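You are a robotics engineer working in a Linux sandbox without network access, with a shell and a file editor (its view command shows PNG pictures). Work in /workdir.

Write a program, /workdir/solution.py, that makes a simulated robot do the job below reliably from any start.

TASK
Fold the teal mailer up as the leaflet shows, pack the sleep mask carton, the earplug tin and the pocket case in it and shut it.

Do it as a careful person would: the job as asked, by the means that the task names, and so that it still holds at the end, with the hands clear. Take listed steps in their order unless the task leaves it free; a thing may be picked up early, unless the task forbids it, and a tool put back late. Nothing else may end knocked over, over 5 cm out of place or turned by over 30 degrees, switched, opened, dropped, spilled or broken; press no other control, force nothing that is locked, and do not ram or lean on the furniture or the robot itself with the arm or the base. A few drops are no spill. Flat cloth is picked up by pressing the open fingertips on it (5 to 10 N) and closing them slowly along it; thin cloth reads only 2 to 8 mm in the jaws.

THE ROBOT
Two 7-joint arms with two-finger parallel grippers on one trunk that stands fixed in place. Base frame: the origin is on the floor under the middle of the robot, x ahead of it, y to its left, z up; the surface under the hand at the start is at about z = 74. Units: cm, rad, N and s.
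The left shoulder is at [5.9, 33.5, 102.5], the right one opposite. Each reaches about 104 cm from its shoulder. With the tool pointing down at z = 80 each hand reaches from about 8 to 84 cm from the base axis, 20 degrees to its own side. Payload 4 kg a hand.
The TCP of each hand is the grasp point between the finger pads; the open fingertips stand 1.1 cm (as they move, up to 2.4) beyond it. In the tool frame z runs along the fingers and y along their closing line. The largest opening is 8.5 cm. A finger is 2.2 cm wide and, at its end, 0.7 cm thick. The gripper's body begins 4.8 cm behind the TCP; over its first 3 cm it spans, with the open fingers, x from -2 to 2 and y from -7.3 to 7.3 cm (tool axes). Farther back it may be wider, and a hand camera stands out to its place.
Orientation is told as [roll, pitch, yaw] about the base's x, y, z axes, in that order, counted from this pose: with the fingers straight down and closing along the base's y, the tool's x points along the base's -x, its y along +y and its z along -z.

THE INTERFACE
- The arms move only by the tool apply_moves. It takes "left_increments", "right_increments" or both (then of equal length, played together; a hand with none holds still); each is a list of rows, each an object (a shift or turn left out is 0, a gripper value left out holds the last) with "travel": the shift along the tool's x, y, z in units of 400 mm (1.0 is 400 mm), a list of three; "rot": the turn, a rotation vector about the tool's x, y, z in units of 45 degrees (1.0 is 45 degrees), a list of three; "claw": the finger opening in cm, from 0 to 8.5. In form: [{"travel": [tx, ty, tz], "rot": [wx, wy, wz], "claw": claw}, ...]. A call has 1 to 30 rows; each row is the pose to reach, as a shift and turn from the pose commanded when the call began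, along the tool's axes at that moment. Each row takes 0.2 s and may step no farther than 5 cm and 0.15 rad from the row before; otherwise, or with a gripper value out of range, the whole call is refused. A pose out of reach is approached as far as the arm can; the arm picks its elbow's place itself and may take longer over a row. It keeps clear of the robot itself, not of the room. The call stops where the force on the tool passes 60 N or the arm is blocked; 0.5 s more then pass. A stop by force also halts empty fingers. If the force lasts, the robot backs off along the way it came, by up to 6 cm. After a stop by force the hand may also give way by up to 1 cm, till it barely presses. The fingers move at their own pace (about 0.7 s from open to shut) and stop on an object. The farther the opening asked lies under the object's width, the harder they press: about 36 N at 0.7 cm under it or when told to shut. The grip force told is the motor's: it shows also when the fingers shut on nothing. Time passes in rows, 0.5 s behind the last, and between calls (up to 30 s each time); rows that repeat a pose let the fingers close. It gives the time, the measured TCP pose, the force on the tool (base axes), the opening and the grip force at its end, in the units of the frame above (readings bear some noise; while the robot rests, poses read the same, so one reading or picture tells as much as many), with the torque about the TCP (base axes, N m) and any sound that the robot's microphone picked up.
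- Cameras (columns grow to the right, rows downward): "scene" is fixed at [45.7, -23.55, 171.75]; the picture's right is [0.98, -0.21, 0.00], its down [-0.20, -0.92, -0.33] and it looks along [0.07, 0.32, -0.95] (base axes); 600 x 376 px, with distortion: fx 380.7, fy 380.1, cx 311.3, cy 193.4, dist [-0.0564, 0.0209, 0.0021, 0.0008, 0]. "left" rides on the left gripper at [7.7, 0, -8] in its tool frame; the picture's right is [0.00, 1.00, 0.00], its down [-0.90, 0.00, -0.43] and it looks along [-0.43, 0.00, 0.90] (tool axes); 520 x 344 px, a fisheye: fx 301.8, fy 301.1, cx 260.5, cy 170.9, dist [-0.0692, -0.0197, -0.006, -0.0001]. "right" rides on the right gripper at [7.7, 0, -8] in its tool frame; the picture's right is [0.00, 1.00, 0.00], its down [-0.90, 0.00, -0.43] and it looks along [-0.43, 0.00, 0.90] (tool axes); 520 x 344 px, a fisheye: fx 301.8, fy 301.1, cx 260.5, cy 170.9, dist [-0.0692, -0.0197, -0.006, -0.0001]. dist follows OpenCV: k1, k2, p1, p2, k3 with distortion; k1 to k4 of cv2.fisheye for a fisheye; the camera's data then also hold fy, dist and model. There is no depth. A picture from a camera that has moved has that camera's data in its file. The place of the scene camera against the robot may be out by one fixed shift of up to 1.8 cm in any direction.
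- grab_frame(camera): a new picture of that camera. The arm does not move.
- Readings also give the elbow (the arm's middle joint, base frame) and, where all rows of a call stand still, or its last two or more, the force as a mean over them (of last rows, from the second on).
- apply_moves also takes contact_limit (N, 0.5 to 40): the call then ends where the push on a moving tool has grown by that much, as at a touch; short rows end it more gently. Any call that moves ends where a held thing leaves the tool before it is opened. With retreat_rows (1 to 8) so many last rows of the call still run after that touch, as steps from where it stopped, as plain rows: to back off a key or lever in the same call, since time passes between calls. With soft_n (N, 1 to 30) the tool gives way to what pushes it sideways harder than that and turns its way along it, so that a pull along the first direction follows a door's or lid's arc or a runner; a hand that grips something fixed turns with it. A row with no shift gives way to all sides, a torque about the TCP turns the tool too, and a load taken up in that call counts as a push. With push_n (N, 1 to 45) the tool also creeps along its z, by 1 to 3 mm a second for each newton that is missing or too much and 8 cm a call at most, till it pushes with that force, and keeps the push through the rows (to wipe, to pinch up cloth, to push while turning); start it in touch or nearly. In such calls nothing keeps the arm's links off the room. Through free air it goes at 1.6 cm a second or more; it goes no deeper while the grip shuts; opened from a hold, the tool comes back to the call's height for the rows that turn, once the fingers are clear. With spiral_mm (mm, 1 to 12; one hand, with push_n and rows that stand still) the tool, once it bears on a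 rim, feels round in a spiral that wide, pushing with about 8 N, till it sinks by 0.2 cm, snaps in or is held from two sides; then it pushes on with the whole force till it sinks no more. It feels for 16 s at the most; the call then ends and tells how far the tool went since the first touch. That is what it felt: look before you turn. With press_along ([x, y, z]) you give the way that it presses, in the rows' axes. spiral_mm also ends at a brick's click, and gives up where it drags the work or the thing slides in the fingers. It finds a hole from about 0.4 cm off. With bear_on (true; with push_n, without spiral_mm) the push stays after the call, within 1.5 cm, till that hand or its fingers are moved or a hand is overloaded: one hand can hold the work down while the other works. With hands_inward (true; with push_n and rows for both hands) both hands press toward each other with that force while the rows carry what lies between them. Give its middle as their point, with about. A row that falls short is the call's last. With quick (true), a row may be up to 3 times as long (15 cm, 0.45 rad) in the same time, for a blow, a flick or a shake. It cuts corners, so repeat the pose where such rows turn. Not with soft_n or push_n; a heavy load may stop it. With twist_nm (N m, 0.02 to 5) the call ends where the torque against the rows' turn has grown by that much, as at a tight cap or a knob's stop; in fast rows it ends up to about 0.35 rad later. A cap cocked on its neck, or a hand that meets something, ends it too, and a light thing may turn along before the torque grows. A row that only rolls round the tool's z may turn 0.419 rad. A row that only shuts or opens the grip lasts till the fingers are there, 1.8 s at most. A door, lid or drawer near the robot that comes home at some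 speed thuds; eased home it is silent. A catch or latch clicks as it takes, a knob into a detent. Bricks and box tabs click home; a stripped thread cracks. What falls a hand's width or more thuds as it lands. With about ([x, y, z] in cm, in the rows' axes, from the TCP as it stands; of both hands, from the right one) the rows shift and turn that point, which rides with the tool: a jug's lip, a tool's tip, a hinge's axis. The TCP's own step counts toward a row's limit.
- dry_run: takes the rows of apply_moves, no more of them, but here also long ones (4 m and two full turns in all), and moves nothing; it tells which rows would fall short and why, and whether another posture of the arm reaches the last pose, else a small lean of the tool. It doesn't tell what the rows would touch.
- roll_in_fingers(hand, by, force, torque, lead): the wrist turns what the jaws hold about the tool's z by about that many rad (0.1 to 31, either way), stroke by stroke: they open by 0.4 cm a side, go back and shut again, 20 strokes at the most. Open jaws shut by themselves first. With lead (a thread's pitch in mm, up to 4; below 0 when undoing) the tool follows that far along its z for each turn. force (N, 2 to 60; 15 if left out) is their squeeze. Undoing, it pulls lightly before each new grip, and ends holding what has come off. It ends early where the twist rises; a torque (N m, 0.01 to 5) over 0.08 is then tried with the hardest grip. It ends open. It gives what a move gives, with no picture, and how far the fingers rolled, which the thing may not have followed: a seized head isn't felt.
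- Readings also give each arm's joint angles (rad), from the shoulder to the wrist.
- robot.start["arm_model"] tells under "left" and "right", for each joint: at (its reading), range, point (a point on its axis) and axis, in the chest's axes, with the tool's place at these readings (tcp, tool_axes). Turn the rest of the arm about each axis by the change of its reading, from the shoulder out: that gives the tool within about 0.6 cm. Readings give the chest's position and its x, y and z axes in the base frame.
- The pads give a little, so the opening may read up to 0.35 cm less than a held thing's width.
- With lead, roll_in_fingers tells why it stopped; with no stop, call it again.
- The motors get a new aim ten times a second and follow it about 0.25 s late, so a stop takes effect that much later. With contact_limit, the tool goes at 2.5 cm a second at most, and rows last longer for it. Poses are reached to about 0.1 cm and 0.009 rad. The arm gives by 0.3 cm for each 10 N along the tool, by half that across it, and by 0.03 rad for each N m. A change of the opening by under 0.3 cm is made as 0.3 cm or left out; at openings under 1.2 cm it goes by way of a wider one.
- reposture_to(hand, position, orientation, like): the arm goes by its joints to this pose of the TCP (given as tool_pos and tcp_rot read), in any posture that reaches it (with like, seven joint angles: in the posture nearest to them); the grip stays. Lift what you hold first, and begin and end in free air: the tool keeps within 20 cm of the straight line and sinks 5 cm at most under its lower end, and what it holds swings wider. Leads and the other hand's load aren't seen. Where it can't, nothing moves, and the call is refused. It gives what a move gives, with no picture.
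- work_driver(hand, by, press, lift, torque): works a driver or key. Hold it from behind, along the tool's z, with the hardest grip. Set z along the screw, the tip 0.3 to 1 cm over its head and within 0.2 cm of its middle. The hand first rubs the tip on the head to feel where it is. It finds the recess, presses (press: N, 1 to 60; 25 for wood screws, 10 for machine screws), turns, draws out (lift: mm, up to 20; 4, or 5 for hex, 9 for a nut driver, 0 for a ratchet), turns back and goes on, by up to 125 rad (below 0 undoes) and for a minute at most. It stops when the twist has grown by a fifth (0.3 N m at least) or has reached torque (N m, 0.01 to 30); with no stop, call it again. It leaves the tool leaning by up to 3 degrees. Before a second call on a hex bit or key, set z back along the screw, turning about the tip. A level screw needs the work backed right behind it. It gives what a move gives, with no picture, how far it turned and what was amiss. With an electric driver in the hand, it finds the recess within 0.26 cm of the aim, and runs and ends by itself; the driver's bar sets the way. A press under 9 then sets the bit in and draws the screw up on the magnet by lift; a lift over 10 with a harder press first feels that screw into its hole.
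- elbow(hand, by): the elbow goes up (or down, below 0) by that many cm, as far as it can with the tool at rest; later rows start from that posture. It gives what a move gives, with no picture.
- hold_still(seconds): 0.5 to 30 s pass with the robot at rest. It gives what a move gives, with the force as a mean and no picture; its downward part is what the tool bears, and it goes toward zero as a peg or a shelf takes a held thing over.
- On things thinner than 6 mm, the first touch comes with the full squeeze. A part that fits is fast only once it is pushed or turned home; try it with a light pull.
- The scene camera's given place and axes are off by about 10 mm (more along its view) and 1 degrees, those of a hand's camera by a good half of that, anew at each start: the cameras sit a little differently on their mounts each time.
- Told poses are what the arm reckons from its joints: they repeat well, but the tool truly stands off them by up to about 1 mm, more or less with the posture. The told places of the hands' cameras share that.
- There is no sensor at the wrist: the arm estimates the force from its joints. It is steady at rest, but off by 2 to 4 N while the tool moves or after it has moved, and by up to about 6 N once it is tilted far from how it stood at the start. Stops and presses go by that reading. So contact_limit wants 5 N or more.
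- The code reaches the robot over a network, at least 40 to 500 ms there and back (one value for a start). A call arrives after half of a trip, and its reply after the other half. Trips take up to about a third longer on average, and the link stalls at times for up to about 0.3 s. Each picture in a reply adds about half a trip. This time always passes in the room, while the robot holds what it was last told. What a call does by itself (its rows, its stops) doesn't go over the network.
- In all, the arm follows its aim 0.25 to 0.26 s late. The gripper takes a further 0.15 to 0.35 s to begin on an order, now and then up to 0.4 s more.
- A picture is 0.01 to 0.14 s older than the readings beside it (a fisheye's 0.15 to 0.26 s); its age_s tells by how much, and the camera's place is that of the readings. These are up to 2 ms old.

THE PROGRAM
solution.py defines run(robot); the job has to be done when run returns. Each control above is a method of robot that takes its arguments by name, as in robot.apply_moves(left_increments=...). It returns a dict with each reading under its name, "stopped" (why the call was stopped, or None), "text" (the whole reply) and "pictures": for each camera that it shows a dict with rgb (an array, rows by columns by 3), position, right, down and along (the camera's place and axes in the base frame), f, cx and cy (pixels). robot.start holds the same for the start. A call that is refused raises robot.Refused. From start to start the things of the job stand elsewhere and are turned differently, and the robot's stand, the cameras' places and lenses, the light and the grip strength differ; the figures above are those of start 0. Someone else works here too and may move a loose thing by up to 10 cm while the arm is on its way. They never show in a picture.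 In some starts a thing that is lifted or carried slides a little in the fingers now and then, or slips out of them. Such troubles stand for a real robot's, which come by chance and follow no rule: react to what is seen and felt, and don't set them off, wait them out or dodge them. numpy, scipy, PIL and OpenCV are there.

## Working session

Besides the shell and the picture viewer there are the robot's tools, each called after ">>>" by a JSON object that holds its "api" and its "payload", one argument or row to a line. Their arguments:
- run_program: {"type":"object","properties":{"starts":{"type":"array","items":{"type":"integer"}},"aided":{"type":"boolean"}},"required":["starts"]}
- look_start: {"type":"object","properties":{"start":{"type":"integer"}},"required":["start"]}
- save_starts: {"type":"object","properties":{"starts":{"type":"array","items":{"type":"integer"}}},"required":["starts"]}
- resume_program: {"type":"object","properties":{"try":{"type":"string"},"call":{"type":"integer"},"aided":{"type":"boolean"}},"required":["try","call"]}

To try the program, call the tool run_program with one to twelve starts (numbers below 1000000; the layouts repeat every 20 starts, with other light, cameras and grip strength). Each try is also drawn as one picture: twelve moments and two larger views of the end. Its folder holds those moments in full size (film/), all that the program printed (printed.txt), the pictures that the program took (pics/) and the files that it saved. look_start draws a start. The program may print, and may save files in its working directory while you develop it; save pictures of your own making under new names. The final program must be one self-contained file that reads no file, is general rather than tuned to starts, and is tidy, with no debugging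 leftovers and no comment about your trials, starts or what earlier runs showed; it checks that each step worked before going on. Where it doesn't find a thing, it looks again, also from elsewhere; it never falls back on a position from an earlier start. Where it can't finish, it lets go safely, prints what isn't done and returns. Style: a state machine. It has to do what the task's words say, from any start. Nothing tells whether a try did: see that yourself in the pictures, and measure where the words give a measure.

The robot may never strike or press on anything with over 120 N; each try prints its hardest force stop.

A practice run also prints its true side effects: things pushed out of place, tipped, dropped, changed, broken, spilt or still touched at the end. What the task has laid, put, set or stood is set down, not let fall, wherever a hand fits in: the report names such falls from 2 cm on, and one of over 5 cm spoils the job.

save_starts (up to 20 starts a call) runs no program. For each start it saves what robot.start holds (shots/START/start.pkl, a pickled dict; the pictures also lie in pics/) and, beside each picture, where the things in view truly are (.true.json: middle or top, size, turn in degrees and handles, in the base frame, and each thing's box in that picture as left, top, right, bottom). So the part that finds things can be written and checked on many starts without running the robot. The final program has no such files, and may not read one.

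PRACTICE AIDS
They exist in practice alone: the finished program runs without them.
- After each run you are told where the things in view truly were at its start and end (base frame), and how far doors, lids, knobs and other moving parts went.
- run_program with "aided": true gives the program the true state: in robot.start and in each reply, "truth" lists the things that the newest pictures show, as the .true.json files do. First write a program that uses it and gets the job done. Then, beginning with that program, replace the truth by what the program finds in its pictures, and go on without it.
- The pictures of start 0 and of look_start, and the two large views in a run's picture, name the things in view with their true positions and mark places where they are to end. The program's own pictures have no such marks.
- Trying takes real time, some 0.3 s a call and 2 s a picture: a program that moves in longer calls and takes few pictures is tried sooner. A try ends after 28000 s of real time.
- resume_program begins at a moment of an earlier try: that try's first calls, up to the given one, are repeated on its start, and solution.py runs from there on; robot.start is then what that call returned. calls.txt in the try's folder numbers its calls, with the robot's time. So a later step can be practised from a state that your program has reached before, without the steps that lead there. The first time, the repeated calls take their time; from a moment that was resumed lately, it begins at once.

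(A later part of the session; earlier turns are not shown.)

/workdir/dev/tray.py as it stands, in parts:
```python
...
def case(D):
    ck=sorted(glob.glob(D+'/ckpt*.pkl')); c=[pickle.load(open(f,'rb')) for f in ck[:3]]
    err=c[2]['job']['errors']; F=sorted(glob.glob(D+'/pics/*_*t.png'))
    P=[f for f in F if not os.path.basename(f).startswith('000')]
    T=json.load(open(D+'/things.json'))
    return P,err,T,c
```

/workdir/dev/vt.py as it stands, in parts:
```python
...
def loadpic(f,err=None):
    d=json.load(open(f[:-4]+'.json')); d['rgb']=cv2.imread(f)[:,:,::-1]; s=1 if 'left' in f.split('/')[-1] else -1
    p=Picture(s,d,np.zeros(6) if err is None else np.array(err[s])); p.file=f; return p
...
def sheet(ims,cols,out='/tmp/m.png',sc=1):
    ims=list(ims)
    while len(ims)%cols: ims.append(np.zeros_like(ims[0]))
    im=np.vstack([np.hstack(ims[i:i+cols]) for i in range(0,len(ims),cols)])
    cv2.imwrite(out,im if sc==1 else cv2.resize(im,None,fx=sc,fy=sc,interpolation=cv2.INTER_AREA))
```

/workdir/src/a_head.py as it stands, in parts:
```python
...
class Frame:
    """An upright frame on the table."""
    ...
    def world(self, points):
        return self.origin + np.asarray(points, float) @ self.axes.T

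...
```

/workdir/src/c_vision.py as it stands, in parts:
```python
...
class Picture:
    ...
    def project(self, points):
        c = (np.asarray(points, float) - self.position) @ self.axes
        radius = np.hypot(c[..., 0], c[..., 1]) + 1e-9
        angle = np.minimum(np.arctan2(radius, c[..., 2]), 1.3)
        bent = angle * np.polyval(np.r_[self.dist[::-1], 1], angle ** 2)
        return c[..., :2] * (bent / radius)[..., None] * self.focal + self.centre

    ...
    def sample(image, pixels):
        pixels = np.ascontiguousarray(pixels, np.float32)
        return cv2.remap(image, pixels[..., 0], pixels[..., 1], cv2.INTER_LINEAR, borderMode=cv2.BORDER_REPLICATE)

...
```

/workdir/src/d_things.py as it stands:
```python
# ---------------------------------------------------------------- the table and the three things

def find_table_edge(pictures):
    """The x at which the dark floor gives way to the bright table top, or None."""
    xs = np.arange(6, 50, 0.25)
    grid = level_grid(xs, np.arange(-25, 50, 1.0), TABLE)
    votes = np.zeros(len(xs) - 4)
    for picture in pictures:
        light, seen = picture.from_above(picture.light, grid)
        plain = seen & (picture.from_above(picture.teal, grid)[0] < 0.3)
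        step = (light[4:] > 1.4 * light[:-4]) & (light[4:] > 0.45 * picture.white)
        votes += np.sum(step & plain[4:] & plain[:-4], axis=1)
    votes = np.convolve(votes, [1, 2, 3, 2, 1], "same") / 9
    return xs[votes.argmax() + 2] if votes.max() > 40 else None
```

```bash
cd /workdir; cat src/f_job.py src/z_run.py
```

```text
# ---------------------------------------------------------------- the state machine

SIDE_LEAN = {LEFT: 45, RIGHT: 64}    # the left elbow has to keep off the room's wall
EARS = [(name, side) for side in HAND for name in ("back ear", "front ear")]


class Job:
    """Each state does one step, checks it and returns the name of the next state."""

    TRIES = 4

    def __init__(self, robot):
        self.robot, self.arms = robot, Arms(robot)
        self.errors = {side: np.zeros(6) for side in HAND}
        self.box, self.edge, self.tray = flat_blank(), None, None
        self.rolled = set()

    def run(self, state="survey"):
        troubles = {}
        while state:
            try:
                state = self.step(state)
            except (Trouble, self.robot.Refused) as trouble:
                troubles[state] = troubles.get(state, 0) + 1
                print(f"{state}: {trouble}")
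                self.let_go()
                if troubles[state] == self.TRIES:
                    print(f"Not done: {state} and all that follows it.")
                    return

    def step(self, state):
        return getattr(self, state)()

    def let_go(self):
        arms = self.arms
        arms.goal = dict(arms.base)
        arms.play({side: [arms.shift(side, -0.7 * arms.goal[side].R[:, 2], max(4.0, arms.opening(side)))] for side in HAND})
        arms.play({side: [arms.shift(side, -9 * arms.goal[side].R[:, 2])] for side in HAND})
        arms.rest(*HAND)

    # ------------------------------------------------------------ looking

    @property
    def frame(self):
        return Frame(self.box["x"], self.box["y"], self.box["yaw"])

    def shoot(self, side):
        reply = self.arms.listen(self.robot.grab_frame(camera=HAND[side]))
        return Picture(side, reply["pictures"][HAND[side]], self.errors[side])

    def look(self, spans=None, sides=HAND, target=(2, 0, 5)):
        """Photograph the mailer with the free hands and measure its place and the angles in `spans`."""
        arms = self.arms
        arms.play({side: arms.way_home(side)[:1] + [view(side, self.frame.world(target), 75 * side, 34, -16, 34 * side)]
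                   for side in sides})
        self.measure([self.shoot(side) for side in sides], spans or {})

    def measure(self, pictures, spans):
        spans = {"x": 2.0, "y": 2.0, "yaw": 6.0, **spans}
        self.box, support = fit_edges(pictures, fit_outline(pictures, self.box, spans)[0], spans)
        return support

    def expect(self, key, low, high=180):
        if not low <= self.box[key] <= high:
            raise Trouble(f"{key} stands at {self.box[key]:.0f} degrees")

    # ------------------------------------------------------------ where the mailer has room

    def clear_of_tray(self, x, y, yaw):
        """The pose, moved to the left as far as the low parts of the mailer need to pass the tray."""
        placed = place_panels({**self.box, "x": x, "y": y, "yaw": yaw})
        card = np.vstack([SAMPLES[name][0] @ R.T + t for name, (R, t) in placed.items()])
        gaps = self.tray[:, None] - card[card[:, 2] < TABLE + 3, :2]
        return vec(x, y + np.max(gaps[abs(gaps[..., 0]) < 1.0, 1] + 1.0, initial=0.0), yaw)

    def route(self, x, y=14.0, count=12):
        """Poses from where the mailer lies to its working place at that x, square to the robot."""
        start = vec(*(self.box[key] for key in POSE_KEYS))
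        return np.array([start] + [self.clear_of_tray(*pose)
                                   for pose in np.linspace(start, self.clear_of_tray(x, y, 0.0), count)[1:]])

    # ------------------------------------------------------------ moves that several states share

    def press(self, side, point, R, depth, claw=0, slide=0.0):
        """Come down on a flat panel and hold it to the table."""
        at = open_tips(claw)
        low = vec(*point, CARD + 1.1 * abs(R[2, 0]) + (claw / 2 + 0.45) * abs(R[2, 1]))
        self.arms.move(side, self.frame.pose(low + 9 * UP, R, claw, at), self.frame.pose(low + UP, R, claw, at))
        self.arms.move(side, self.frame.pose(low, R, claw, at),
                       self.frame.pose(low + (slide, 0, -depth), R, claw, at), step=0.5)
        if self.arms.force(side)[2] < 8:
            raise Trouble("the hand does not bear on the card")

    def unpress(self, side):
        self.arms.move(side, self.arms.shift(side, 2.5 * UP), step=0.7)

    def pinch(self, side):
        if not 0.12 < self.arms.grip(side, 0) < 0.75:
            raise Trouble("no card between the jaws")

    def take_front_wall(self, side):
        """Pinch the front wall and hold it upright."""
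        forward = 3.5 * cos_sin(self.box["front"])[0]
        self.arms.move(side, *[on_front_wall(self.frame, side, 90, z, 6, forward) for z in (19, 4)],
                       on_front_wall(self.frame, side, claw=6))
        self.pinch(side)
        self.box["front"] = 90

    def leave_front_wall(self, side):
        self.arms.grip(side, 4)
        self.arms.move(side, on_front_wall(self.frame, side, along=13))
        self.box["front"] = 84

    def slide_to_working_place(self, side, y=14.0):
        """Draw the box over the table by its front wall, which that hand holds."""
        route = self.route(max(45.0, self.edge + 15), y)
        self.arms.move(side, *[on_front_wall(Frame(*pose), side) for pose in route[1:]], step=1.5)
        self.box.update(zip(POSE_KEYS, route[-1]))

    def fold_flap(self, side, end, crease, along, start, most, lean, swing, sag=0.0):
        """Push an ear or a wing round its upright crease, far enough that it springs back to square.

        `sag` tells how far outside the crease's place the flap begins, as its wall leans outward.
        """
        def pose(angle, gap=0.0, by=(0, 0, 0)):
            p, R, claw = behind_flap(self.frame, side, end, crease, along, angle, lean, swing, gap)
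            return Pose(p + self.frame.axes @ np.add(by, (end * np.interp(angle, (50, 130), (sag, 0)), 0, 0)), R, claw)

        self.arms.move(side, pose(start, 1.8, (0, 3 * side, 7)), pose(start, 1.8, (0, 3 * side, 1)), pose(start, 1.8),
                       *map(pose, sweep(start, most, 12)), step=3)
        self.arms.move(side, *map(pose, sweep(most - 15, 50, 20)), pose(50, 0, (0, 3 * side, 4)))

    # ------------------------------------------------------------ states

    def survey(self):
        """Find the mailer, learn from it how the hand cameras truly sit, and find the table's edge."""
        arms = self.arms
        for side in HAND:
            arms.move(side, arms.shift(side, vec(-4, 0, max(0.0, 106 - arms.goal[side].p[2])), 8.5))
            arms.settle_posture(side)
        arms.play({side: [Pose(vec(33, 24 * side + 4, 110), tool(10 * side), 8.5)] for side in HAND})
        pictures = [self.shoot(side) for side in HAND]
        box = find_mailer(pictures, self.box)
        if box is None:
            raise Trouble("the mailer is not in sight")
        self.box = box
        for side in HAND:
            arms.rest(-side)
            for twist, ahead in ((10, 0), (90, 0), (175, -5)):
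                arms.move(side, view(side, self.frame.world((5, 0, 0)), twist * side, 38, ahead))
                pictures.append(self.shoot(side))
        self.box, support = fit_edges(pictures, self.box, {"x": 3, "y": 3, "yaw": 5}, self.errors, (16, 12, 8, 5, 3, 3))
        self.edge = find_table_edge(pictures)
        self.pictures = pictures
        if np.concatenate(list(support.values())).mean() < 0.7 or self.edge is None:
            raise Trouble("the pictures do not agree")
        return "find_tray"

    def square_up(self):
        """Slide the flat blank, under a fingertip of each hand, until its lid points away from the robot."""
        arms = self.arms
        for _ in range(8):
            self.look(target=(5, 0, 0))
            self.box["yaw"] = wrap(self.box["yaw"])
            route = self.route(self.edge + 15.3)
            change = route - route[0]
            if np.all(abs(change[-1]) < (0.8, 1.2, 4)):
                return "raise_front_wall"
            route = route[0] + 1.15 * change[np.all(abs(change) < (12, 12, 36), axis=1)]
            ears = [vec(8.5 * a, 10.8 * b, 0) for a in (1, -1) for b in (1, -1)]
            ear = max(ears, key=lambda e: (turn("z", route[:, 2].mean()) @ e)[1])

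            def tips(poses, z):
                def tip(side, place):
                    return within_reach(side, place, lambda ahead, left: Frame().pose(
                        place - TABLE * UP, tool(45 * side, ahead, left), 0))

                return {side: [tip(side, Frame(*pose).world(side * ear + z * UP)) for pose in poses] for side in HAND}

            arms.play(tips(route[:1], 9))
            arms.play(tips(route[:1], 1.2))
            arms.play(tips(route[:1], -0.2), step=0.4)
            arms.play(tips(route, -0.2), step=1.0)
            arms.play(tips(route[-1:], 2), step=0.7)
            self.box.update(zip(POSE_KEYS, route[0] + 0.85 * (route[-1] - route[0])))
        raise Trouble("the blank does not follow the fingers")

    def raise_front_wall(self):
        """The left hand pins the floor; the right one works its fingertips under the front wall and lifts it."""
        arms = self.arms
        arms.play({LEFT: [self.frame.pose((6, 5, 20), tool(180, 28, 22), 0)],
                   RIGHT: [view(RIGHT, self.frame.world((-8, 0, 0)), -20, 27, 0, -20)]})
        self.press(LEFT, (3.2, 2), tool(180, 34, 24), 1.4, slide=-0.7)
        self.measure([self.shoot(RIGHT)], {})
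        frame, edge = self.frame, 6.25
        arms.move(RIGHT, *[on_front_edge(frame, (edge + 1, z), (edge + 1.5, z)) for z in (9, 0.5)])
        arms.move(RIGHT, on_front_edge(frame, (edge + 1, -0.25), (edge + 1.5, -0.25)), step=0.3)
        z, r = frame.local(arms.point(RIGHT, open_tips(8.5, -1.1)))[2] - 0.03, edge - 0.6
        arms.move(RIGHT, on_front_edge(frame, (edge + 1, z), (edge + 1.5, z)),
                  on_front_edge(frame, (r, z - 0.1), (r + 0.5, z)), step=0.4)
        arms.move(RIGHT, on_front_edge(frame, (r - 0.1, z + 1), (r + 0.5, z)),
                  on_front_edge(frame, (r + 0.5, z + 1), (r - 0.1, z)),
                  on_front_edge(frame, (r + 0.4, z + 0.6), (r - 0.2, z + 0.6)), pace=0.04)

        def carrying(angle):
            c, s = cos_sin(angle)
            tip = (np.interp(angle, (60, 90), (r, 5.0)) * c,
                   np.interp(angle, (60, 90), (edge, 5.2)) * s - np.interp(angle, (22, 60, 90), (1.1, 1.2, 0)))
            return on_front_edge(frame, tip, tip, np.interp(angle, (15, 70), (0, 10)))

        arms.move(RIGHT, *map(carrying, sweep(22, 158, 10)), step=0.8)
        arms.wait(25)
        arms.move(RIGHT, *map(carrying, sweep(150, 90, 15)))
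        arms.move(RIGHT, *[on_front_edge(frame, tip, tip, 10) for tip in ((3, 6), (edge, 8))], step=2)
        arms.move(RIGHT, frame.pose((-8, -18, 18), tool(-20, 0, -20), 8.5))
        self.unpress(LEFT)
        self.box.update({"front": 85, ("front ear", LEFT): -35, ("front ear", RIGHT): -35})
        self.look({"front": 50, ("front ear", LEFT): 25, ("front ear", RIGHT): 25})
        self.expect("front", 35)
        return "raise_back_wall"

    def raise_back_wall(self):
        """Crease the front wall, lift the blank by it so that a finger gets under the lid, and fold the back wall."""
        arms, frame = self.arms, self.frame
        arms.settle_posture(RIGHT)
        waiting = behind_back_wall(frame, 39, -19)
        arms.move(RIGHT, waiting._replace(p=waiting.p + 8 * UP), waiting)
        self.take_front_wall(LEFT)
        down, tilt = arms.goal[LEFT], turn(frame.axes[:, 0], -12)
        arms.move(LEFT, Pose(down.p + 14 * UP, tilt @ down.R, None), step=2, carrying=True)
        arms.move(RIGHT, behind_back_wall(frame, 39), step=2.5)
        arms.move(LEFT, down._replace(p=down.p + 6 * UP), down, step=1.5)
        self.leave_front_wall(LEFT)
        lean = roomy_lean(lambda lean: frame.pose((-0.2, 1, 0), tool(270, -8, lean)))
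        self.press(LEFT, (-0.2, 1), tool(270, -8, lean), 0.8)
        arms.move(RIGHT, *[behind_back_wall(frame, a) for a in sweep(39, 97)])
        arms.wait(4)
        arms.move(RIGHT, *[behind_back_wall(frame, a) for a in sweep(90, 39)])
        self.unpress(LEFT)
        self.box.update(front=76, back=45)
        self.look({"front": 15, "back": 30}, [LEFT])
        self.expect("back", 25)
        frame = self.frame
        arms.move(LEFT, frame.pose((0, 18.5, 16), tool(270, 0, 15)))
        self.press(LEFT, (0, 18.5), tool(270, 0, 15), 1.1, claw=8)
        arms.move(RIGHT, *[behind_back_wall(frame, a) for a in sweep(42, 178, 6)], step=1.5)
        arms.move(RIGHT, *[behind_back_wall(frame, a) for a in sweep(170, 60, 10)], behind_back_wall(frame, 60, -19), step=2)
        self.unpress(LEFT)
        self.box.update({"front": 70, "back": 82, ("back ear", LEFT): -20, ("back ear", RIGHT): -20})
        self.look({"front": 20, "back": 50, "lid": 10, ("back ear", LEFT): 20, ("back ear", RIGHT): 20})
        self.expect("back", 50)
        return "fold_left_ears"

    def fold_ears(self, side):
        """One hand holds the front wall upright while the other folds the two ears on its side."""
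        self.arms.settle_posture(side, Arms.ELBOW_IN)
        self.take_front_wall(-side)
        self.slide_to_working_place(-side)
        self.look({"back": 10}, [side])
        lean = SIDE_LEAN[side]
        self.arms.move(side, self.frame.pose((3, 15 * side, 22), tool(90 * side, 0, 35 * side), 0))
        self.fold_flap(side, 1, (HALF_U + 0.3, EAR_V, 2.6), 3.8, self.box["back ear", side], 168, lean, 18 + 0.6 * (65 - lean),
                       2.6 / np.tan(np.radians(self.box["back"])) - 0.3)
        self.fold_flap(side, -1, (HALF_U, EAR_V, 3.0), 3.6, self.box["front ear", side], 162, lean, 0)
        ears = [ear for ear in EARS if ear[1] == side]
        self.box.update({ear: 80 for ear in ears})
        self.look({"back": 10, **{ear: 80 for ear in ears}}, [side])
        for ear in ears:
            self.expect(ear, 60)

    def fold_left_ears(self):
        self.fold_ears(LEFT)
        self.leave_front_wall(RIGHT)
        self.look({"front": 10, "back": 10})
        return "fold_right_ears"

    def fold_right_ears(self):
        self.fold_ears(RIGHT)
        return "roll_right_side"

    def roll_side(self, side):
        """With the other hand on the front wall: raise a side flap, roll it over the ears and press its tabs home."""
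        arms, frame, holder = self.arms, self.frame, -side
        down, under = arms.goal[holder], under_side_flap(frame, side, 24)
        pivot = frame.world((0, holder * HALF_V, 0))
        tipped = [Pose(pivot + R @ (down.p - pivot), R @ down.R, None)
                  for R in (turn(frame.axes[:, 0], side * angle) for angle in sweep(0, 18, 3))]
        outside = under._replace(p=under.p - 3.5 * under.R[:, 2])
        arms.move(side, outside._replace(p=outside.p + 13 * UP), outside)
        arms.move(holder, *tipped)
        arms.move(side, under, step=1.5)
        arms.move(holder, *tipped[::-1])
        arms.move(side, *[under_side_flap(frame, side, a) for a in sweep(24, 82, 6)], step=2)
        arms.move(side, *[rolling(frame, side, *tip) for tip in ((8.2, 10.6), (6.5, 9.8), (5.2, 8.4), (4.7, 6.4))], step=1)
        self.peek("half")
        if not self.rolled:
            self.leave_front_wall(holder)
            arms.move(holder, *[on_back_ear(frame, holder, self.box["back"], above, 4) for above in (11, 5, 0)])
            self.pinch(holder)
            self.peek("pinched")
            arms.move(holder, *[on_back_ear(frame, holder, a) for a in sweep(self.box["back"], 95, 4)])
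            arms.move(holder, on_back_ear(frame, holder, 91))
            self.peek("upright", ("scene", "left", "right"))
        arms.move(side, rolling(frame, side, 4.7, 5), rolling(frame, side, 4.7, 3.5), step=1)
        for opening, z in ((4.6, 1.6), (3.8, 1.0), (3.0, 0.8), (2.3, 0.8), (1.7, 0.8), (1.3, 0.8)):
            arms.move(side, astride_roll(frame, side, opening, z), step=0.5)
        clicks = arms.clicks
        for opening in (0.95, 0.6, 0.3, 0, 0):
            arms.move(side, astride_roll(frame, side, opening, 0.7))
            arms.wait(3)
            self.peek(f"o{opening}")
            if opening < 0.9 and arms.opening(side) < 1.1:
                arms.move(side, arms.shift(side, -UP), step=0.3)
                arms.wait(4)
                self.peek("down")
                arms.move(side, arms.shift(side, UP))
            if arms.clicks > clicks:
                break
        else:
            raise Trouble("the tabs do not click home")
        arms.grip(side, 3)
        arms.move(side, arms.shift(side, 8 * UP))
        self.peek("off")
        arms.move(side, frame.pose((0, side * 8.2, 8), tool(0), 0))
        arms.move(side, frame.pose((0, side * 8.2, 4.8), tool(0)), step=0.3)
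        self.peek("pressed")
        self.unpress(side)
        arms.grip(holder, 4)
        arms.move(holder, arms.shift(holder, -10 * arms.goal[holder].R[:, 2]))
        self.rolled.add(side)
        self.box.update({"front": 89, "back": 89, ("outer", side): 90, ("strip", side): 91, ("inner", side): 88,
                         ("back ear", side): 90, ("front ear", side): 90})
        self.look({("outer", side): 20, ("inner", side): 30, "lid": 10})
        self.expect(("outer", side), 84)

    def roll_right_side(self):
        self.roll_side(RIGHT)
        return "roll_left_side"

    def roll_left_side(self):
        self.arms.settle_posture(LEFT, Arms.ELBOW_IN)
        self.take_front_wall(RIGHT)
        self.slide_to_working_place(RIGHT, 10.0)
        self.look({}, [LEFT])
        self.roll_side(LEFT)
        return "pack"

    def pack(self):
        return "fold_wings"

    def fold_wings(self):
        arms = self.arms
        arms.settle_posture(LEFT, Arms.ELBOW_IN)
        for side in HAND:
            frame, wing = self.frame, ("wing", side)
            arms.move(side, frame.pose((6, 20 * side, 26), tool(90 * side, 0, 45 * side), 0))
            arms.move(-side, on_lid_edge(frame, -side, 13, 5), on_lid_edge(frame, -side, 0, 5))
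            self.pinch(-side)
            self.fold_flap(side, 1, (HALF_U, LID_V, 13.0), 4.0, 0, 168, SIDE_LEAN[side], 25 + 0.6 * (65 - SIDE_LEAN[side]))
            arms.move(side, arms.shift(side, 8 * UP))
            arms.grip(-side, 5)
            arms.move(-side, on_lid_edge(frame, -side, 13, 5))
            self.box[wing] = 85
            self.look({wing: 60, "lid": 10})
            self.expect(wing, 75)
        return "shut_lid"

    def shut_lid(self):
        """The left hand holds the box down; the right one creases the tuck and steers it in behind the front wall."""
        arms, frame = self.arms, self.frame
        arms.settle_posture(LEFT, Arms.ELBOW_IN)
        R = tool(180, 0, 60)

        def holding(v, z):
            return frame.pose((3.6, v, z), R, 0, (0, -0.7 * np.sign(R[2, 1]), 2.4))

        arms.move(LEFT, holding(16, 20), holding(16, 14), holding(10, 8.5), holding(8.6, 7.2))
        arms.move(LEFT, holding(8.6, 5.5), step=0.4)
        lid = self.box["lid"]
        arms.move(RIGHT, frame.pose((6, -22, 24), tool(-90, 0, -75), 4), frame.pose((6, -22, 22), tool(-180, 0, -85)),
                  on_tuck(frame, lid, 0, -14), on_tuck(frame, lid, 0))
        self.pinch(RIGHT)
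        bends = ((lid, 0), (42, 15), (80, 10), (42, 45), (42, 97), (42, 52))
        arms.move(RIGHT, *[on_tuck(frame, *b) for pair in zip(bends, bends[1:]) for b in sweep(*pair, 6)[1:]])
        arms.grip(RIGHT, 4)
        arms.move(RIGHT, on_tuck(frame, 42, 52, -18), frame.pose((-5, -18, 24), tool(-90, 0, -60), 8))
        self.peek("creased")
        arms.move(RIGHT, frame.pose((-4, -4, 23), tool(-90, 0, -20)), cage(frame, 43, 51, 4.8, 3, 3),
                  cage(frame, 43, 51, 4.8, 0.3, 0.6))
        bends = ((43, 51, 4.8, 0, 0.4), (58, 68, 4.8, 0, 0.4), (58, 82, 4.8, 0, 0.6), (51, 95, 4.8, 0, 0.6),
                 (45, 111, 4.8, 0, 0), (60, 110, 4.4, 0, 0), (70, 105, 3.2, 0, 0))
        for pair in zip(bends, bends[1:]):
            arms.move(RIGHT, *[cage(frame, *b) for b in sweep(*pair, 3)[1:]])
            self.peek(str(pair[1][:2]))
        arms.move(RIGHT, on_lid(frame, 70))
        arms.move(RIGHT, *[on_lid(frame, a) for a in (78, 85, 90, 93)], step=0.4)
        self.peek("shut")
        arms.move(RIGHT, on_lid(frame, 90, 8), step=0.6)
        self.unpress(LEFT)
        self.box.update(lid=88, tuck=90)
        self.look({"lid": 40})
        self.expect("lid", 84)
        arms.rest(*HAND)


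def run(robot):
    Job(robot).run()
```

```bash
cd /workdir; cat dev/harness.py dev/mk dev/tray.py dev/vt.py dev/ed.py dev/lg dev/x_base.py; cat dev/mock.py
```

```text
import json, traceback, pickle, glob, os, time
np.set_printoptions(precision=1,suppress=True,linewidth=200)
def log(*a): open('log.txt','a').write(' '.join(str(x) for x in a)+'\n')
KEY={'front wall':'front','back wall':'back','lid':'lid','tuck flap':'tuck'}
for _s in HAND:
    for _a,_b in (('front ear','front ear'),('back ear','back ear'),('outer wall','outer'),('wall top','strip'),('inner wall','inner'),('lid wing','wing')):
        KEY[f'{HAND[_s]} {_a}']=(_b,_s)
def ab(k): return k[:2].upper() if isinstance(k,str) else HAND[k[1]][0]+''.join(w[0] for w in k[0].split())
class Wrapped:
    def __init__(s,robot): s.r=robot; s.start=robot.start; s.Refused=robot.Refused; s.n=0; s.T={}; s.all={}; s.last=robot.start
    def __getattr__(s,name):
        def f(**kw):
            r=getattr(s.r,name)(**kw); s.n+=1; s.last=r
            if 'left_elbow' in r: open('joints.txt','a').write(' '.join(f'{v:.2f}' for v in [s.n]+[x for h in ('left','right') for k in ('tool_pos','tcp_rot','elbow','joint angles') for x in r[h+'_'+k]])+'\n')
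            for t in r.get('truth') or []:
                if name=='grab_frame': s.T[t['name'].replace('teal mailer ','')]=t
            s.all.update(s.T)
            ex=[l[:200] for l in r['text'].split('\n') if not l.startswith(('left_','right_','chest','clock','left joints','right joints'))]
            ex=[l for l in ex if name!='grab_frame' or 'heard' in l]
            if ex and (r.get('stopped') or any('heard' in l or 'far as' in l for l in ex)): log('   !',s.n,ex)
            return r
        return f
class Dev(Job):
    def true_state(s):
        T=s.robot.T; st={KEY[n]:t['now'] for n,t in T.items() if n in KEY}
        if 'teal mailer' in T: m=T['teal mailer']; st.update(x=m['centre'][0],y=m['centre'][1],yaw=wrap(m['yaw']+90))
        return st
    def hands(s):
        F=s.frame
        return ' '.join(f"|{HAND[h][0]}{F.local(s.arms.point(h))} F{(s.arms.force(h)@F.axes).round(0)} o{s.arms.opening(h):.2f}" for h in HAND if F.local(s.arms.point(h))[2]<22)
    def peek(s,tag,cams=None):
        if not PEEK or not any(s.state.startswith(p) for p in PEEK): return
        s.robot.T={}
        for c in cams or CAMS: s.arms.listen(s.robot.grab_frame(camera=c))
        t=s.true_state(); m=s.robot.T.get('teal mailer',{}); old=getattr(s,'seen',{})
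        log(f'  {s.robot.n} {tag}',s.hands(),m.get('centre'),round(t.get('yaw',0)),'t',m.get('tilt'),' '.join(f'{ab(k)}{v:.0f}' for k,v in t.items() if k not in POSE_KEYS and abs(v-old.get(k,0))>1.5))
        s.seen={**old,**{k:v for k,v in t.items() if abs(v-old.get(k,0))>1.5}}
    def shoot(s,side):
        p=super().shoot(side); p.n=s.robot.n; return p
    def measure(s,pictures,spans,**kw):
        prior=dict(s.box); t0=time.time(); sup=super().measure(pictures,spans,**kw); t=s.true_state()
        rec=dict(pics=[(p.n,p.side) for p in pictures],prior=prior,spans=spans,errors=dict(s.errors),truth=t,state=s.state,fit=dict(s.box))
        pickle.dump(rec,open(f'look{s.robot.n:04d}.pkl','wb'))
        sh=np.concatenate(list(sup.values())).mean()
        keys=[k for k in t if k not in POSE_KEYS and (k in spans or abs(t[k]-s.box[k])>8)]
        log(f'  {s.robot.n} look',np.array([s.box[k] for k in POSE_KEYS]),'err',np.array([s.box[k]-t.get(k,np.nan) for k in POSE_KEYS]),f'sup {sh:.2f}',' '.join(f'{ab(k)} {s.box[k]:.0f}/{t[k]:.0f}' for k in keys))
        s.seen={**getattr(s,'seen',{}),**t}
        if TRUTH: s.box.update(t)
        s.robot.T={}
        return sup
    def look(s,*a,**k):
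        s.robot.T={}; return super().look(*a,**k)
    def find_tray(s):
        T=s.robot.all
        if 'earplug tin' not in T:
            s.arms.move(RIGHT,view(RIGHT,vec(50,-18,74),-10,42)); s.shoot(RIGHT)
        c=np.array(T['earplug tin']['centre'])
        s.arms.rest(LEFT)
        for tw,ah,lf in ((-10,-12,0),(-90,0,22),(-170,0,0)):
            s.arms.move(RIGHT,view(RIGHT,c,tw,30,ah,lf)); s.shoot(RIGHT)
        json.dump({k:v for k,v in T.items() if k in ('earplug tin','pocket case','sleep mask carton','order tray')},open('things.json','w'))
        t=T['order tray']; F=Frame(*t['centre'][:2],t['yaw'])
        s.tray=F.world([(7*a,12*b,0) for k in np.linspace(-1,1,25) for a,b in ((k,1),(k,-1),(1,k),(-1,k))])[:,:2]
        log('  edge',s.edge,'errors',s.errors[1],s.errors[-1])
        return 'square_up'
    def step(s,state):
        s.state=state; a=s.arms
        if 'clock' not in s.robot.last: a.note(s.robot.hold_still(seconds=0.5))
        keep={k:v for k,v in s.__dict__.items() if k not in ('robot','arms','pictures')}
        pickle.dump(dict(job=keep,arms=dict(base=a.base,goal=a.goal,clicks=a.clicks),n=s.robot.n,sig=sig(getattr(s.robot,'last',s.robot.start)),T=s.robot.all),open(f'ckpt{s.robot.n:04d}.pkl','wb'))
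        log(f'{s.robot.n} == {state} t={a.reply["clock"]:.0f}')
        if state==STOP: return None
        try: return super().step(state)
        except (Trouble,s.robot.Refused) as e:
            log('  TROUBLE',s.robot.n,str(e)[:300],traceback.format_exc().split('\n')[-8:-2][0::2] if not isinstance(e,Trouble) or 'stands' not in str(e) else '',s.hands())
            if HALT:
                for c in ('scene','left','right'): s.robot.grab_frame(camera=c)
                return None
            raise
def sig(r): return (round(r['clock'],1),)+tuple(np.round(r['left_tool_pos']+r['right_tool_pos'],1))
class U(pickle.Unpickler):
    def find_class(s,m,n): return globals()[n] if n in ('Pose','Thing') else super().find_class(m,n)
_dump=pickle.dump
def plain(o):
    if isinstance(o,Pose): return ('POSE',)+tuple(o)
    if isinstance(o,dict): return {k:plain(v) for k,v in o.items()}
    return o
def unplain(o):
    if isinstance(o,tuple) and len(o)==4 and isinstance(o[0],str) and o[0]=='POSE': return Pose(*o[1:])
    if isinstance(o,dict): return {k:unplain(v) for k,v in o.items()}
    return o
class pickle:
    import pickle as P
    dump=staticmethod(lambda o,f: _dump(plain(o),f))
    load=staticmethod(lambda f: unplain(pickle.P.load(f)))
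def run(robot):
    try:
        job=Dev(Wrapped(robot)); state='survey'
        if robot.start['clock']>1:
            me=np.array(sig(robot.start)); best=None
            for f in sorted(glob.glob('/workdir/runs/*/ckpt*.pkl'))[::-1][:400]:
                c=pickle.load(open(f,'rb')); d=np.abs(np.array(c['sig'])-me); d=d[1:].max()+0.02*d[0]
                if best is None or d<best[0]: best=(d,c,f)
            d,c,f=best; log('resume',f,round(d,2))
            job.__dict__.update(c['job']); job.arms.__dict__.update(c['arms']); job.robot.n=c['n']; job.robot.all=c['T']; state=c['job']['state']
            for h in HAND:
                if np.array_equal(job.arms.base[h].p,job.arms.goal[h].p): job.arms.goal[h]=job.arms.base[h]
        job.run(state); log(job.robot.n,'end',job.arms.reply['clock'])
    except Exception: log(traceback.format_exc()[-900:])
#!/bin/bash
# usage: mk 'PEEK=[..]; ...'
cd /workdir; cat src/[a-f]_*.py > solution.py
echo "TRUTH=True; HALT=True; STOP=None; PEEK=[]; CAMS=('scene','left','right'); $1" >> solution.py
cat dev/harness.py >> solution.py; [ -n "$2" ] && cat $2 >> solution.py
python3 -c "import ast;ast.parse(open('solution.py').read())"
exec(open('/workdir/dev/vt.py').read())
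exec(open('/workdir/src/d_things.py').read())
import pickle,os
class U(pickle.Unpickler):
    def find_class(s,m,n):
        return super().find_class(m,n)
def case(D):
    ck=sorted(glob.glob(D+'/ckpt*.pkl')); c=[pickle.load(open(f,'rb')) for f in ck[:3]]
    err=c[2]['job']['errors']; F=sorted(glob.glob(D+'/pics/*_*t.png'))
    P=[f for f in F if not os.path.basename(f).startswith('000')]
    T=json.load(open(D+'/things.json'))
    return P,err,T,c
import sys,glob,json,time
exec(''.join(open(f'/workdir/src/{f}.py').read() for f in ('a_head','b_arms','c_vision')))
np.set_printoptions(precision=2,suppress=True,linewidth=200)
def loadpic(f,err=None):
    d=json.load(open(f[:-4]+'.json')); d['rgb']=cv2.imread(f)[:,:,::-1]; s=1 if 'left' in f.split('/')[-1] else -1
    p=Picture(s,d,np.zeros(6) if err is None else np.array(err[s])); p.file=f; return p
def draw(p,state,edges=True):
    im=np.clip((p.rgb[:,:,::-1]/p.white)**0.8*215,0,255).astype('u1').copy(); pl=place_panels(state)
    for n,(R,t) in pl.items():
        P=outline_samples(n,0.35)[0]@R.T+t; v=~hidden(P,p.position,pl)
        for q in p.project(P[v]): cv2.circle(im,(int(round(q[0])),int(round(q[1]))),0,(0,0,255),-1)
    if edges:
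        for n,face,px,ac,found in match_edges(p,pl,3):
            for q,f in zip(px,found): cv2.circle(im,(int(round(q[0])),int(round(q[1]))),1,(0,255,255) if f else (255,0,255),-1)
    cv2.putText(im,p.file.split('/')[-1][:-4],(4,14),0,0.5,(0,255,255),1)
    return im
def sheet(ims,cols,out='/tmp/m.png',sc=1):
    ims=list(ims)
    while len(ims)%cols: ims.append(np.zeros_like(ims[0]))
    im=np.vstack([np.hstack(ims[i:i+cols]) for i in range(0,len(ims),cols)])
    cv2.imwrite(out,im if sc==1 else cv2.resize(im,None,fx=sc,fy=sc,interpolation=cv2.INTER_AREA))
def sub(f,a,b,n=1):
    f=f if '/' in f else __import__('glob').glob(f'/workdir/src/{f}_*.py')[0]
    s=open(f).read(); assert s.count(a)>=1,(f,a); open(f,'w').write(s.replace(a,b) if n==0 else s.replace(a,b,n))
def between(f,a,b,new):
    f=f if '/' in f else __import__('glob').glob(f'/workdir/src/{f}_*.py')[0]
    s=open(f).read(); i=s.index(a); j=s.index(b,i+1); open(f,'w').write(s[:i]+new+s[j:])
#!/bin/bash
cd /workdir; for D in $(ls -d runs/* | tail -${1:-1}); do echo $D; cat $D/log.txt; tail -${2:-5} $D/printed.txt 2>/dev/null | cut -c1-250; done; date

def fine(job,tag,cam='right',keys=(('outer',-1),('strip',-1),('inner',-1))):
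    job.robot.T={}; job.robot.grab_frame(camera=cam); t=job.true_state()
    o,s,i=[t.get(k,np.nan) for k in keys]; r=np.radians
    v=8.83+6.3*np.cos(r(o))+0.7*np.cos(r(o+s))+6.405*np.cos(r(o+s+i)); z=0.135+6.3*np.sin(r(o))+0.7*np.sin(r(o+s))+6.405*np.sin(r(o+s+i))
    log(f'  {job.robot.n} {tag}',job.hands(),f'{o:.1f} {s:.1f} {i:.1f} tab v {v:.2f} z {z:.2f}')
def run(robot):
    try:
        job=Dev(Wrapped(robot)); c=pickle.load(open(CK,'rb')); job.__dict__.update(c['job']); job.robot.n=N0; job.robot.all=c['T']
        main(job,job.arms,job.frame)
    except Exception: log(traceback.format_exc()[-900:])
import sys,os,json,glob
import warnings; warnings.simplefilter("ignore")
sys.path.insert(0,'/workdir/dev')
from kin import ARM,track
G=[0.0,0.0]
src=''.join(open(f).read() for f in sorted(glob.glob('/workdir/src/[a-f]_*.py')))
exec(compile(src,'src','exec'))
def segd(a,b,c,d):
    t=np.linspace(0,1,6)[:,None]; return np.linalg.norm((a+(b-a)*t)[:,None]-(c+(d-c)*t)[None],axis=2).min()
class Mock:
    class Refused(Exception): pass
    def __init__(s):
        s.P={h:Arms.HOME[h][:2] for h in HAND}; s.o={1:8.5,-1:8.5}; s.t=0; s.n=0; s.trace=[]; s.q={}; s.state=''
        for h in HAND: s.q[h]=ARM[HAND[h]].ik(*s.P[h],Arms.ELBOW_OUT)[0]
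        s.start=s.reply()
    def reply(s):
        r=dict(stopped=None,text='heard: click',clock=s.t); s.n+=1
        for h,n in HAND.items():
            r[n+'_tool_pos']=list(s.P[h][0]); r[n+'_tcp_rot']=list(Rotation.from_matrix(s.P[h][1]@FINGERS_DOWN).as_euler('xyz')); r[n+'_opening']=max(s.o[h],getattr(s,'held',0.27)); r[n+'_force']=[0,0,15]
            r[n+'_elbow']=ARM[n].fk(s.q[h])[2][3]
        return r
    def apply_moves(s,**kw):
        n=0; base=dict(s.P)
        for i in range(30):
            err={1:0,-1:0}
            for h,nm in HAND.items():
                rows=kw.get(nm+'_increments')
                if not rows or i>=len(rows): continue
                assert len(rows)<=30; r=rows[i]; p,R=base[h]; n=i+1
                q=p+R@np.array(r['travel'])*40; Q=R@Rotation.from_rotvec(np.array(r['rot'])*np.pi/4).as_matrix()
                assert np.linalg.norm(q-s.P[h][0])<=5 and Rotation.from_matrix(s.P[h][1].T@Q).magnitude()<=0.15,(q-s.P[h][0],Rotation.from_matrix(s.P[h][1].T@Q).magnitude())
                s.P[h]=(q,Q); s.o[h]=r.get('claw',s.o[h])
                s.q[h],err[h],_=track(ARM[nm],q,Q,s.q[h],*G)
            if n==i+1: s.trace.append((s.state,dict(s.P),dict(s.q),err,s.n))
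        s.t+=0.2*n+0.7; return s.reply()
    def reposture_to(s,hand,position,orientation,like):
        h=1 if hand=='left' else -1; R=Rotation.from_euler('xyz',orientation).as_matrix()@FINGERS_DOWN
        s.P[h]=(np.array(position),R); s.q[h]=ARM[hand].ik(*s.P[h],like)[0]; return s.reply()
    def hold_still(s,seconds): s.t+=seconds; return s.reply()
class M(Job):
    def shoot(s,side): return None
    def measure(s,*a,**k): pass
    def peek(s,*a): pass
    def step(s,st): s.robot.state=st; return super().step(st)
    def verify(s,*a,**k): pass
def layout(n):
    T={}
    for f in glob.glob(f'/workdir/shots/{n}/pics/*.true.json'):
        d=json.load(open(f)); d=d if isinstance(d,list) else d.get('things',d)
        T.update({t['name']:t for t in d})
    return T
def one(arg):
    n,edge=arg; T=layout(n); m=T['teal mailer']
    r=Mock(); j=M(r); j.box.update(x=m['centre'][0],y=m['centre'][1],yaw=wrap(m['yaw']+90)); j.edge=edge or float(np.clip(m['centre'][0]-16,19,32))
    t=T.get('order tray') or T['earplug tin']; F=Frame(*t['centre'][:2],t['yaw']+(0 if 'order tray' in T else 10))
    j.tray=F.world([(7*a,12*b,0) for k in np.linspace(-1,1,25) for a,b in ((k,1),(k,-1),(1,k),(-1,k))])[:,:2]
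    if os.path.exists('/workdir/dev/mock_things.py'): exec(open('/workdir/dev/mock_things.py').read(),globals(),locals())
    j.run('square_up'); W={}
    if len(sys.argv)>2:
        np.set_printoptions(precision=1,suppress=True,linewidth=200); last=None
        for i,(st,P,q,err,k) in enumerate(r.trace):
            if st==sys.argv[2] and (i+1==len(r.trace) or r.trace[i+1][4]!=k): print(k,P[1][0],ARM['left'].fk(q[1])[2][3],q[1],round(err[1],1),'|',P[-1][0],ARM['right'].fk(q[-1])[2][3])
    for st,P,q,err,k in r.trace:
        J={h:np.vstack([ARM[HAND[h]].fk(q[h])[2],P[h][0]-6*P[h][1][:,2]]) for h in HAND}
        links={h:[(J[h][a],J[h][b]) for a,b in ((1,3),(3,5),(5,7))] for h in HAND}
        d=[segd(*a,*b) for a in links[1] for b in links[-1]]
        W.setdefault(st,[]).append([err[1],err[-1],max(J[1][3][1],J[1][5][1]),min(d[:-1]),d[-1],q[1][3],q[-1][3],k])
    out=f'{n} e{j.edge:.0f} end({j.box["x"]:.0f},{j.box["y"]:.0f}) t{r.t:.0f}:'
    for st,a in W.items():
        a=np.array(a); f=[]
        if a[:,0].max()>0.1: f.append(f'Lerr{a[:,0].max():.1f}@{a[a[:,0].argmax(),7]-a[0,7]:.0f}')
        if a[:,1].max()>0.1: f.append(f'Rerr{a[:,1].max():.1f}@{a[a[:,1].argmax(),7]-a[0,7]:.0f}')
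        if a[:,2].max()>59: f.append(f'y{a[:,2].max():.0f}@{a[a[:,2].argmax(),7]-a[0,7]:.0f}')
        if a[:,3].min()<15: f.append(f'arms{a[:,3].min():.0f}@{a[a[:,3].argmin(),7]-a[0,7]:.0f}')
        if a[:,5].max()>2.47: f.append(f'Lq4={a[:,5].max():.2f}')
        if f: out+=f' [{st} '+' '.join(f)+']'
    return out
if __name__=='__main__':
    from multiprocessing import Pool
    ns=eval(sys.argv[1]) if len(sys.argv)>1 else range(20)
    E={0:32,1:22,2:22,3:32,4:22,5:27,6:19,8:22,9:27}
    with Pool(os.cpu_count()) as p:
        for o in p.imap(one,[(n,E.get(n)) for n in ns]): print(o,flush=True)
```

```bash
cd /workdir; cat > /tmp/a.py <<'E'
exec(open('/workdir/dev/tray.py').read())
ims=[]
for D in ['072_start0','072_start1','072_start2','072_start4','072_start5','072_start8']:
    P,err,T,c=case('runs/'+D)
    ims+=[cv2.imread(P[1]),cv2.imread(P[8])]
    if D=='072_start0': print(json.dumps(T)[:1500])
sheet(ims,4,sc=0.85)
E
python3 /tmp/a.py; ls runs | tail -30 | tr '\n' ' '; nproc
```

```text
{"sleep mask carton": {"name": "sleep mask carton", "centre": [53.4, -15.0, 75.3], "size": [9.5, 4.8, 1.8], "yaw": 28.0, "tilt": 0, "foot_top_z": [74.4, 76.2]}, "earplug tin": {"name": "earplug tin", "centre": [56.7, -21.7, 75.3], "size": [5.3, 5.3, 1.8], "yaw": 16.0, "tilt": 0, "foot_top_z": [74.4, 76.2]}, "pocket case": {"name": "pocket case", "centre": [60.1, -27.8, 75.3], "size": [3.5, 3.5, 1.8], "yaw": 32.0, "tilt": 0, "foot_top_z": [74.4, 76.2]}, "order tray": {"name": "order tray", "centre": [56.5, -21.3, 74.5], "size": [14.0, 24.0, 1.1], "yaw": 26.0, "tilt": 0, "foot_top_z": [74.0, 75.1]}}
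055_start7 056_start6 056_start7 057_start6 058_start6 059_start6 060_start6 061_start6 062_start6 063_start6 064_start6 065_start6 066_start6 067_start6 068_start6 069_start6 070_start6 071_start6 072_start0 072_start1 072_start2 072_start3 072_start4 072_start5 072_start8 072_start9 073_start3 074_start0 075_start0 076_start0 2
```

View /tmp/m.png

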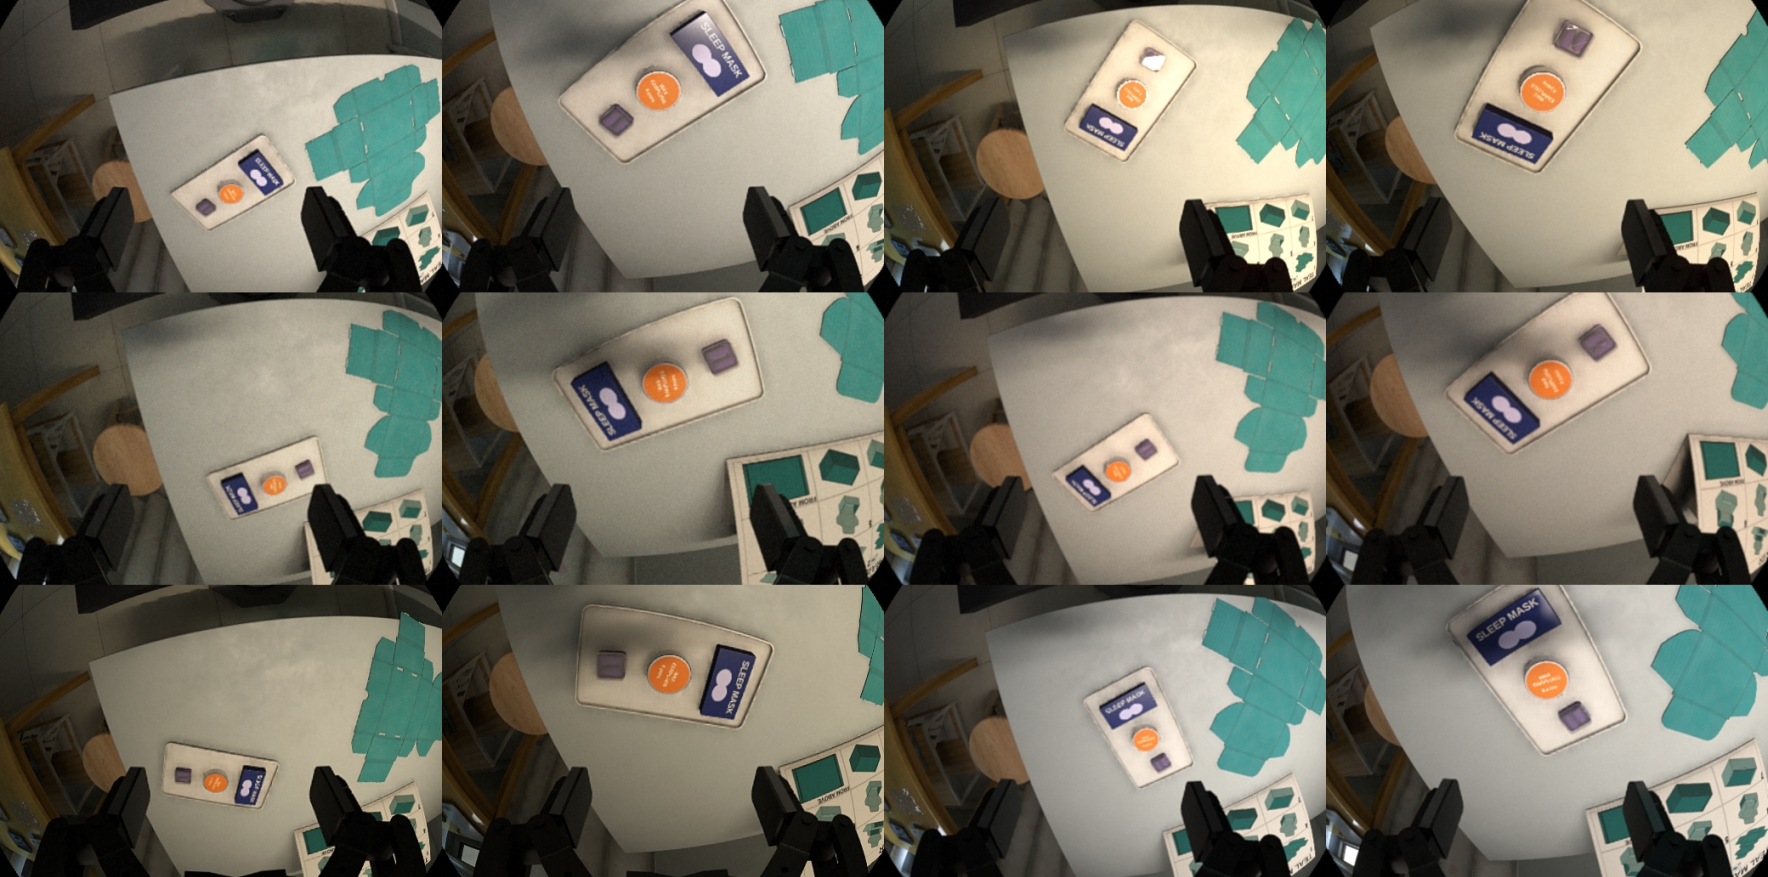

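```bash
cd /workdir; cat > /tmp/a.py <<'E'
exec(open('/workdir/dev/tray.py').read())
for D in ['072_start0','072_start1','072_start2','072_start3','072_start4','072_start5','072_start8','072_start9','056_start6','056_start7']:
    P,err,T,c=case('runs/'+D); out=D[4:]
    for f in P[8:10]:
        p=loadpic(f,err); m=(p.light>0.6*p.white)&(p.teal<0.1); w=np.median(p.rgb[m],axis=0); im=p.rgb/w
        out+=f' W{w.round(0)}'
        for n,offs in (('sleep mask carton',[(4,2),(-4,2),(4,-2),(-4,-2)]),('earplug tin',[(1.9,0),(0,1.9),(-1.9,0),(0,-1.9)]),('pocket case',[(1,1),(1,-1),(-1,1),(-1,-1),(0,0)])):
            t=T[n]; pts=Frame(*t['centre'][:2],t['yaw']).world([(a,b,2.2) for a,b in offs]); v=np.median(p.sample(im,p.project(pts)[None])[0],axis=0); out+=f' {n[:2]}{v}'
        out+='\n      '
    print(out.rstrip())
E
python3 /tmp/a.py
```

```text
start0 W[188. 175. 159.] sl[0.44 0.46 0.69] ea[1.26 0.75 0.38] po[0.52 0.47 0.56]
       W[169. 160. 146.] sl[0.18 0.2  0.41] ea[1.14 0.61 0.24] po[0.69 0.58 0.78]
start1 W[207. 191. 164.] sl[0.23 0.26 0.52] ea[1.18 0.72 0.39] po[0.57 0.5  0.59]
       W[211. 194. 166.] sl[0.26 0.29 0.58] ea[1.2  0.68 0.25] po[0.57 0.55 0.59]
start2 W[177. 165. 145.] sl[0.18 0.22 0.44] ea[1.24 0.7  0.31] po[0.65 0.57 0.69]
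       W[151. 144. 128.] sl[0.25 0.29 0.55] ea[1.2  0.63 0.21] po[0.7  0.66 0.7 ]
start3 W[186. 180. 163.] sl[0.2  0.23 0.44] ea[1.28 0.82 0.48] po[0.71 0.64 0.76]
       W[165. 161. 146.] sl[0.27 0.3  0.57] ea[1.33 0.72 0.29] po[0.74 0.67 0.75]
start4 W[185. 169. 151.] sl[0.22 0.24 0.47] ea[1.27 0.71 0.33] po[0.62 0.57 0.67]
       W[148. 136. 122.] sl[0.31 0.34 0.6 ] ea[1.12 0.56 0.19] po[0.69 0.64 0.72]
start5 W[158. 146. 123.] sl[0.27 0.31 0.61] ea[1.28 0.7  0.3 ] po[0.48 0.44 0.53]
       W[126. 118. 100.] sl[0.17 0.19 0.41] ea[1.13 0.57 0.17] po[0.69 0.6  0.8 ]
start8 W[185. 178. 168.] sl[0.24 0.26 0.46] ea[1.35 0.81 0.4 ] po[0.64 0.57 0.72]
       W[140. 137. 131.] sl[0.21 0.25 0.54] ea[1.28 0.67 0.27] po[0.79 0.73 0.86]
start9 W[173. 169. 166.] sl[0.38 0.4  0.66] ea[1.32 0.76 0.38] po[0.57 0.52 0.65]
       W[150. 149. 146.] sl[0.22 0.25 0.5 ] ea[1.33 0.69 0.26] po[0.67 0.58 0.78]
start6 W[180. 173. 159.] sl[0.28 0.32 0.64] ea[1.33 0.8  0.42] po[0.55 0.52 0.61]
       W[166. 161. 149.] sl[0.28 0.32 0.65] ea[1.32 0.72 0.28] po[0.58 0.53 0.63]
start7 W[161. 152. 135.] sl[0.31 0.35 0.66] ea[1.33 0.74 0.33] po[0.57 0.51 0.64]
       W[146. 141. 125.] sl[0.21 0.23 0.47] ea[1.25 0.65 0.23] po[0.72 0.62 0.81]
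```

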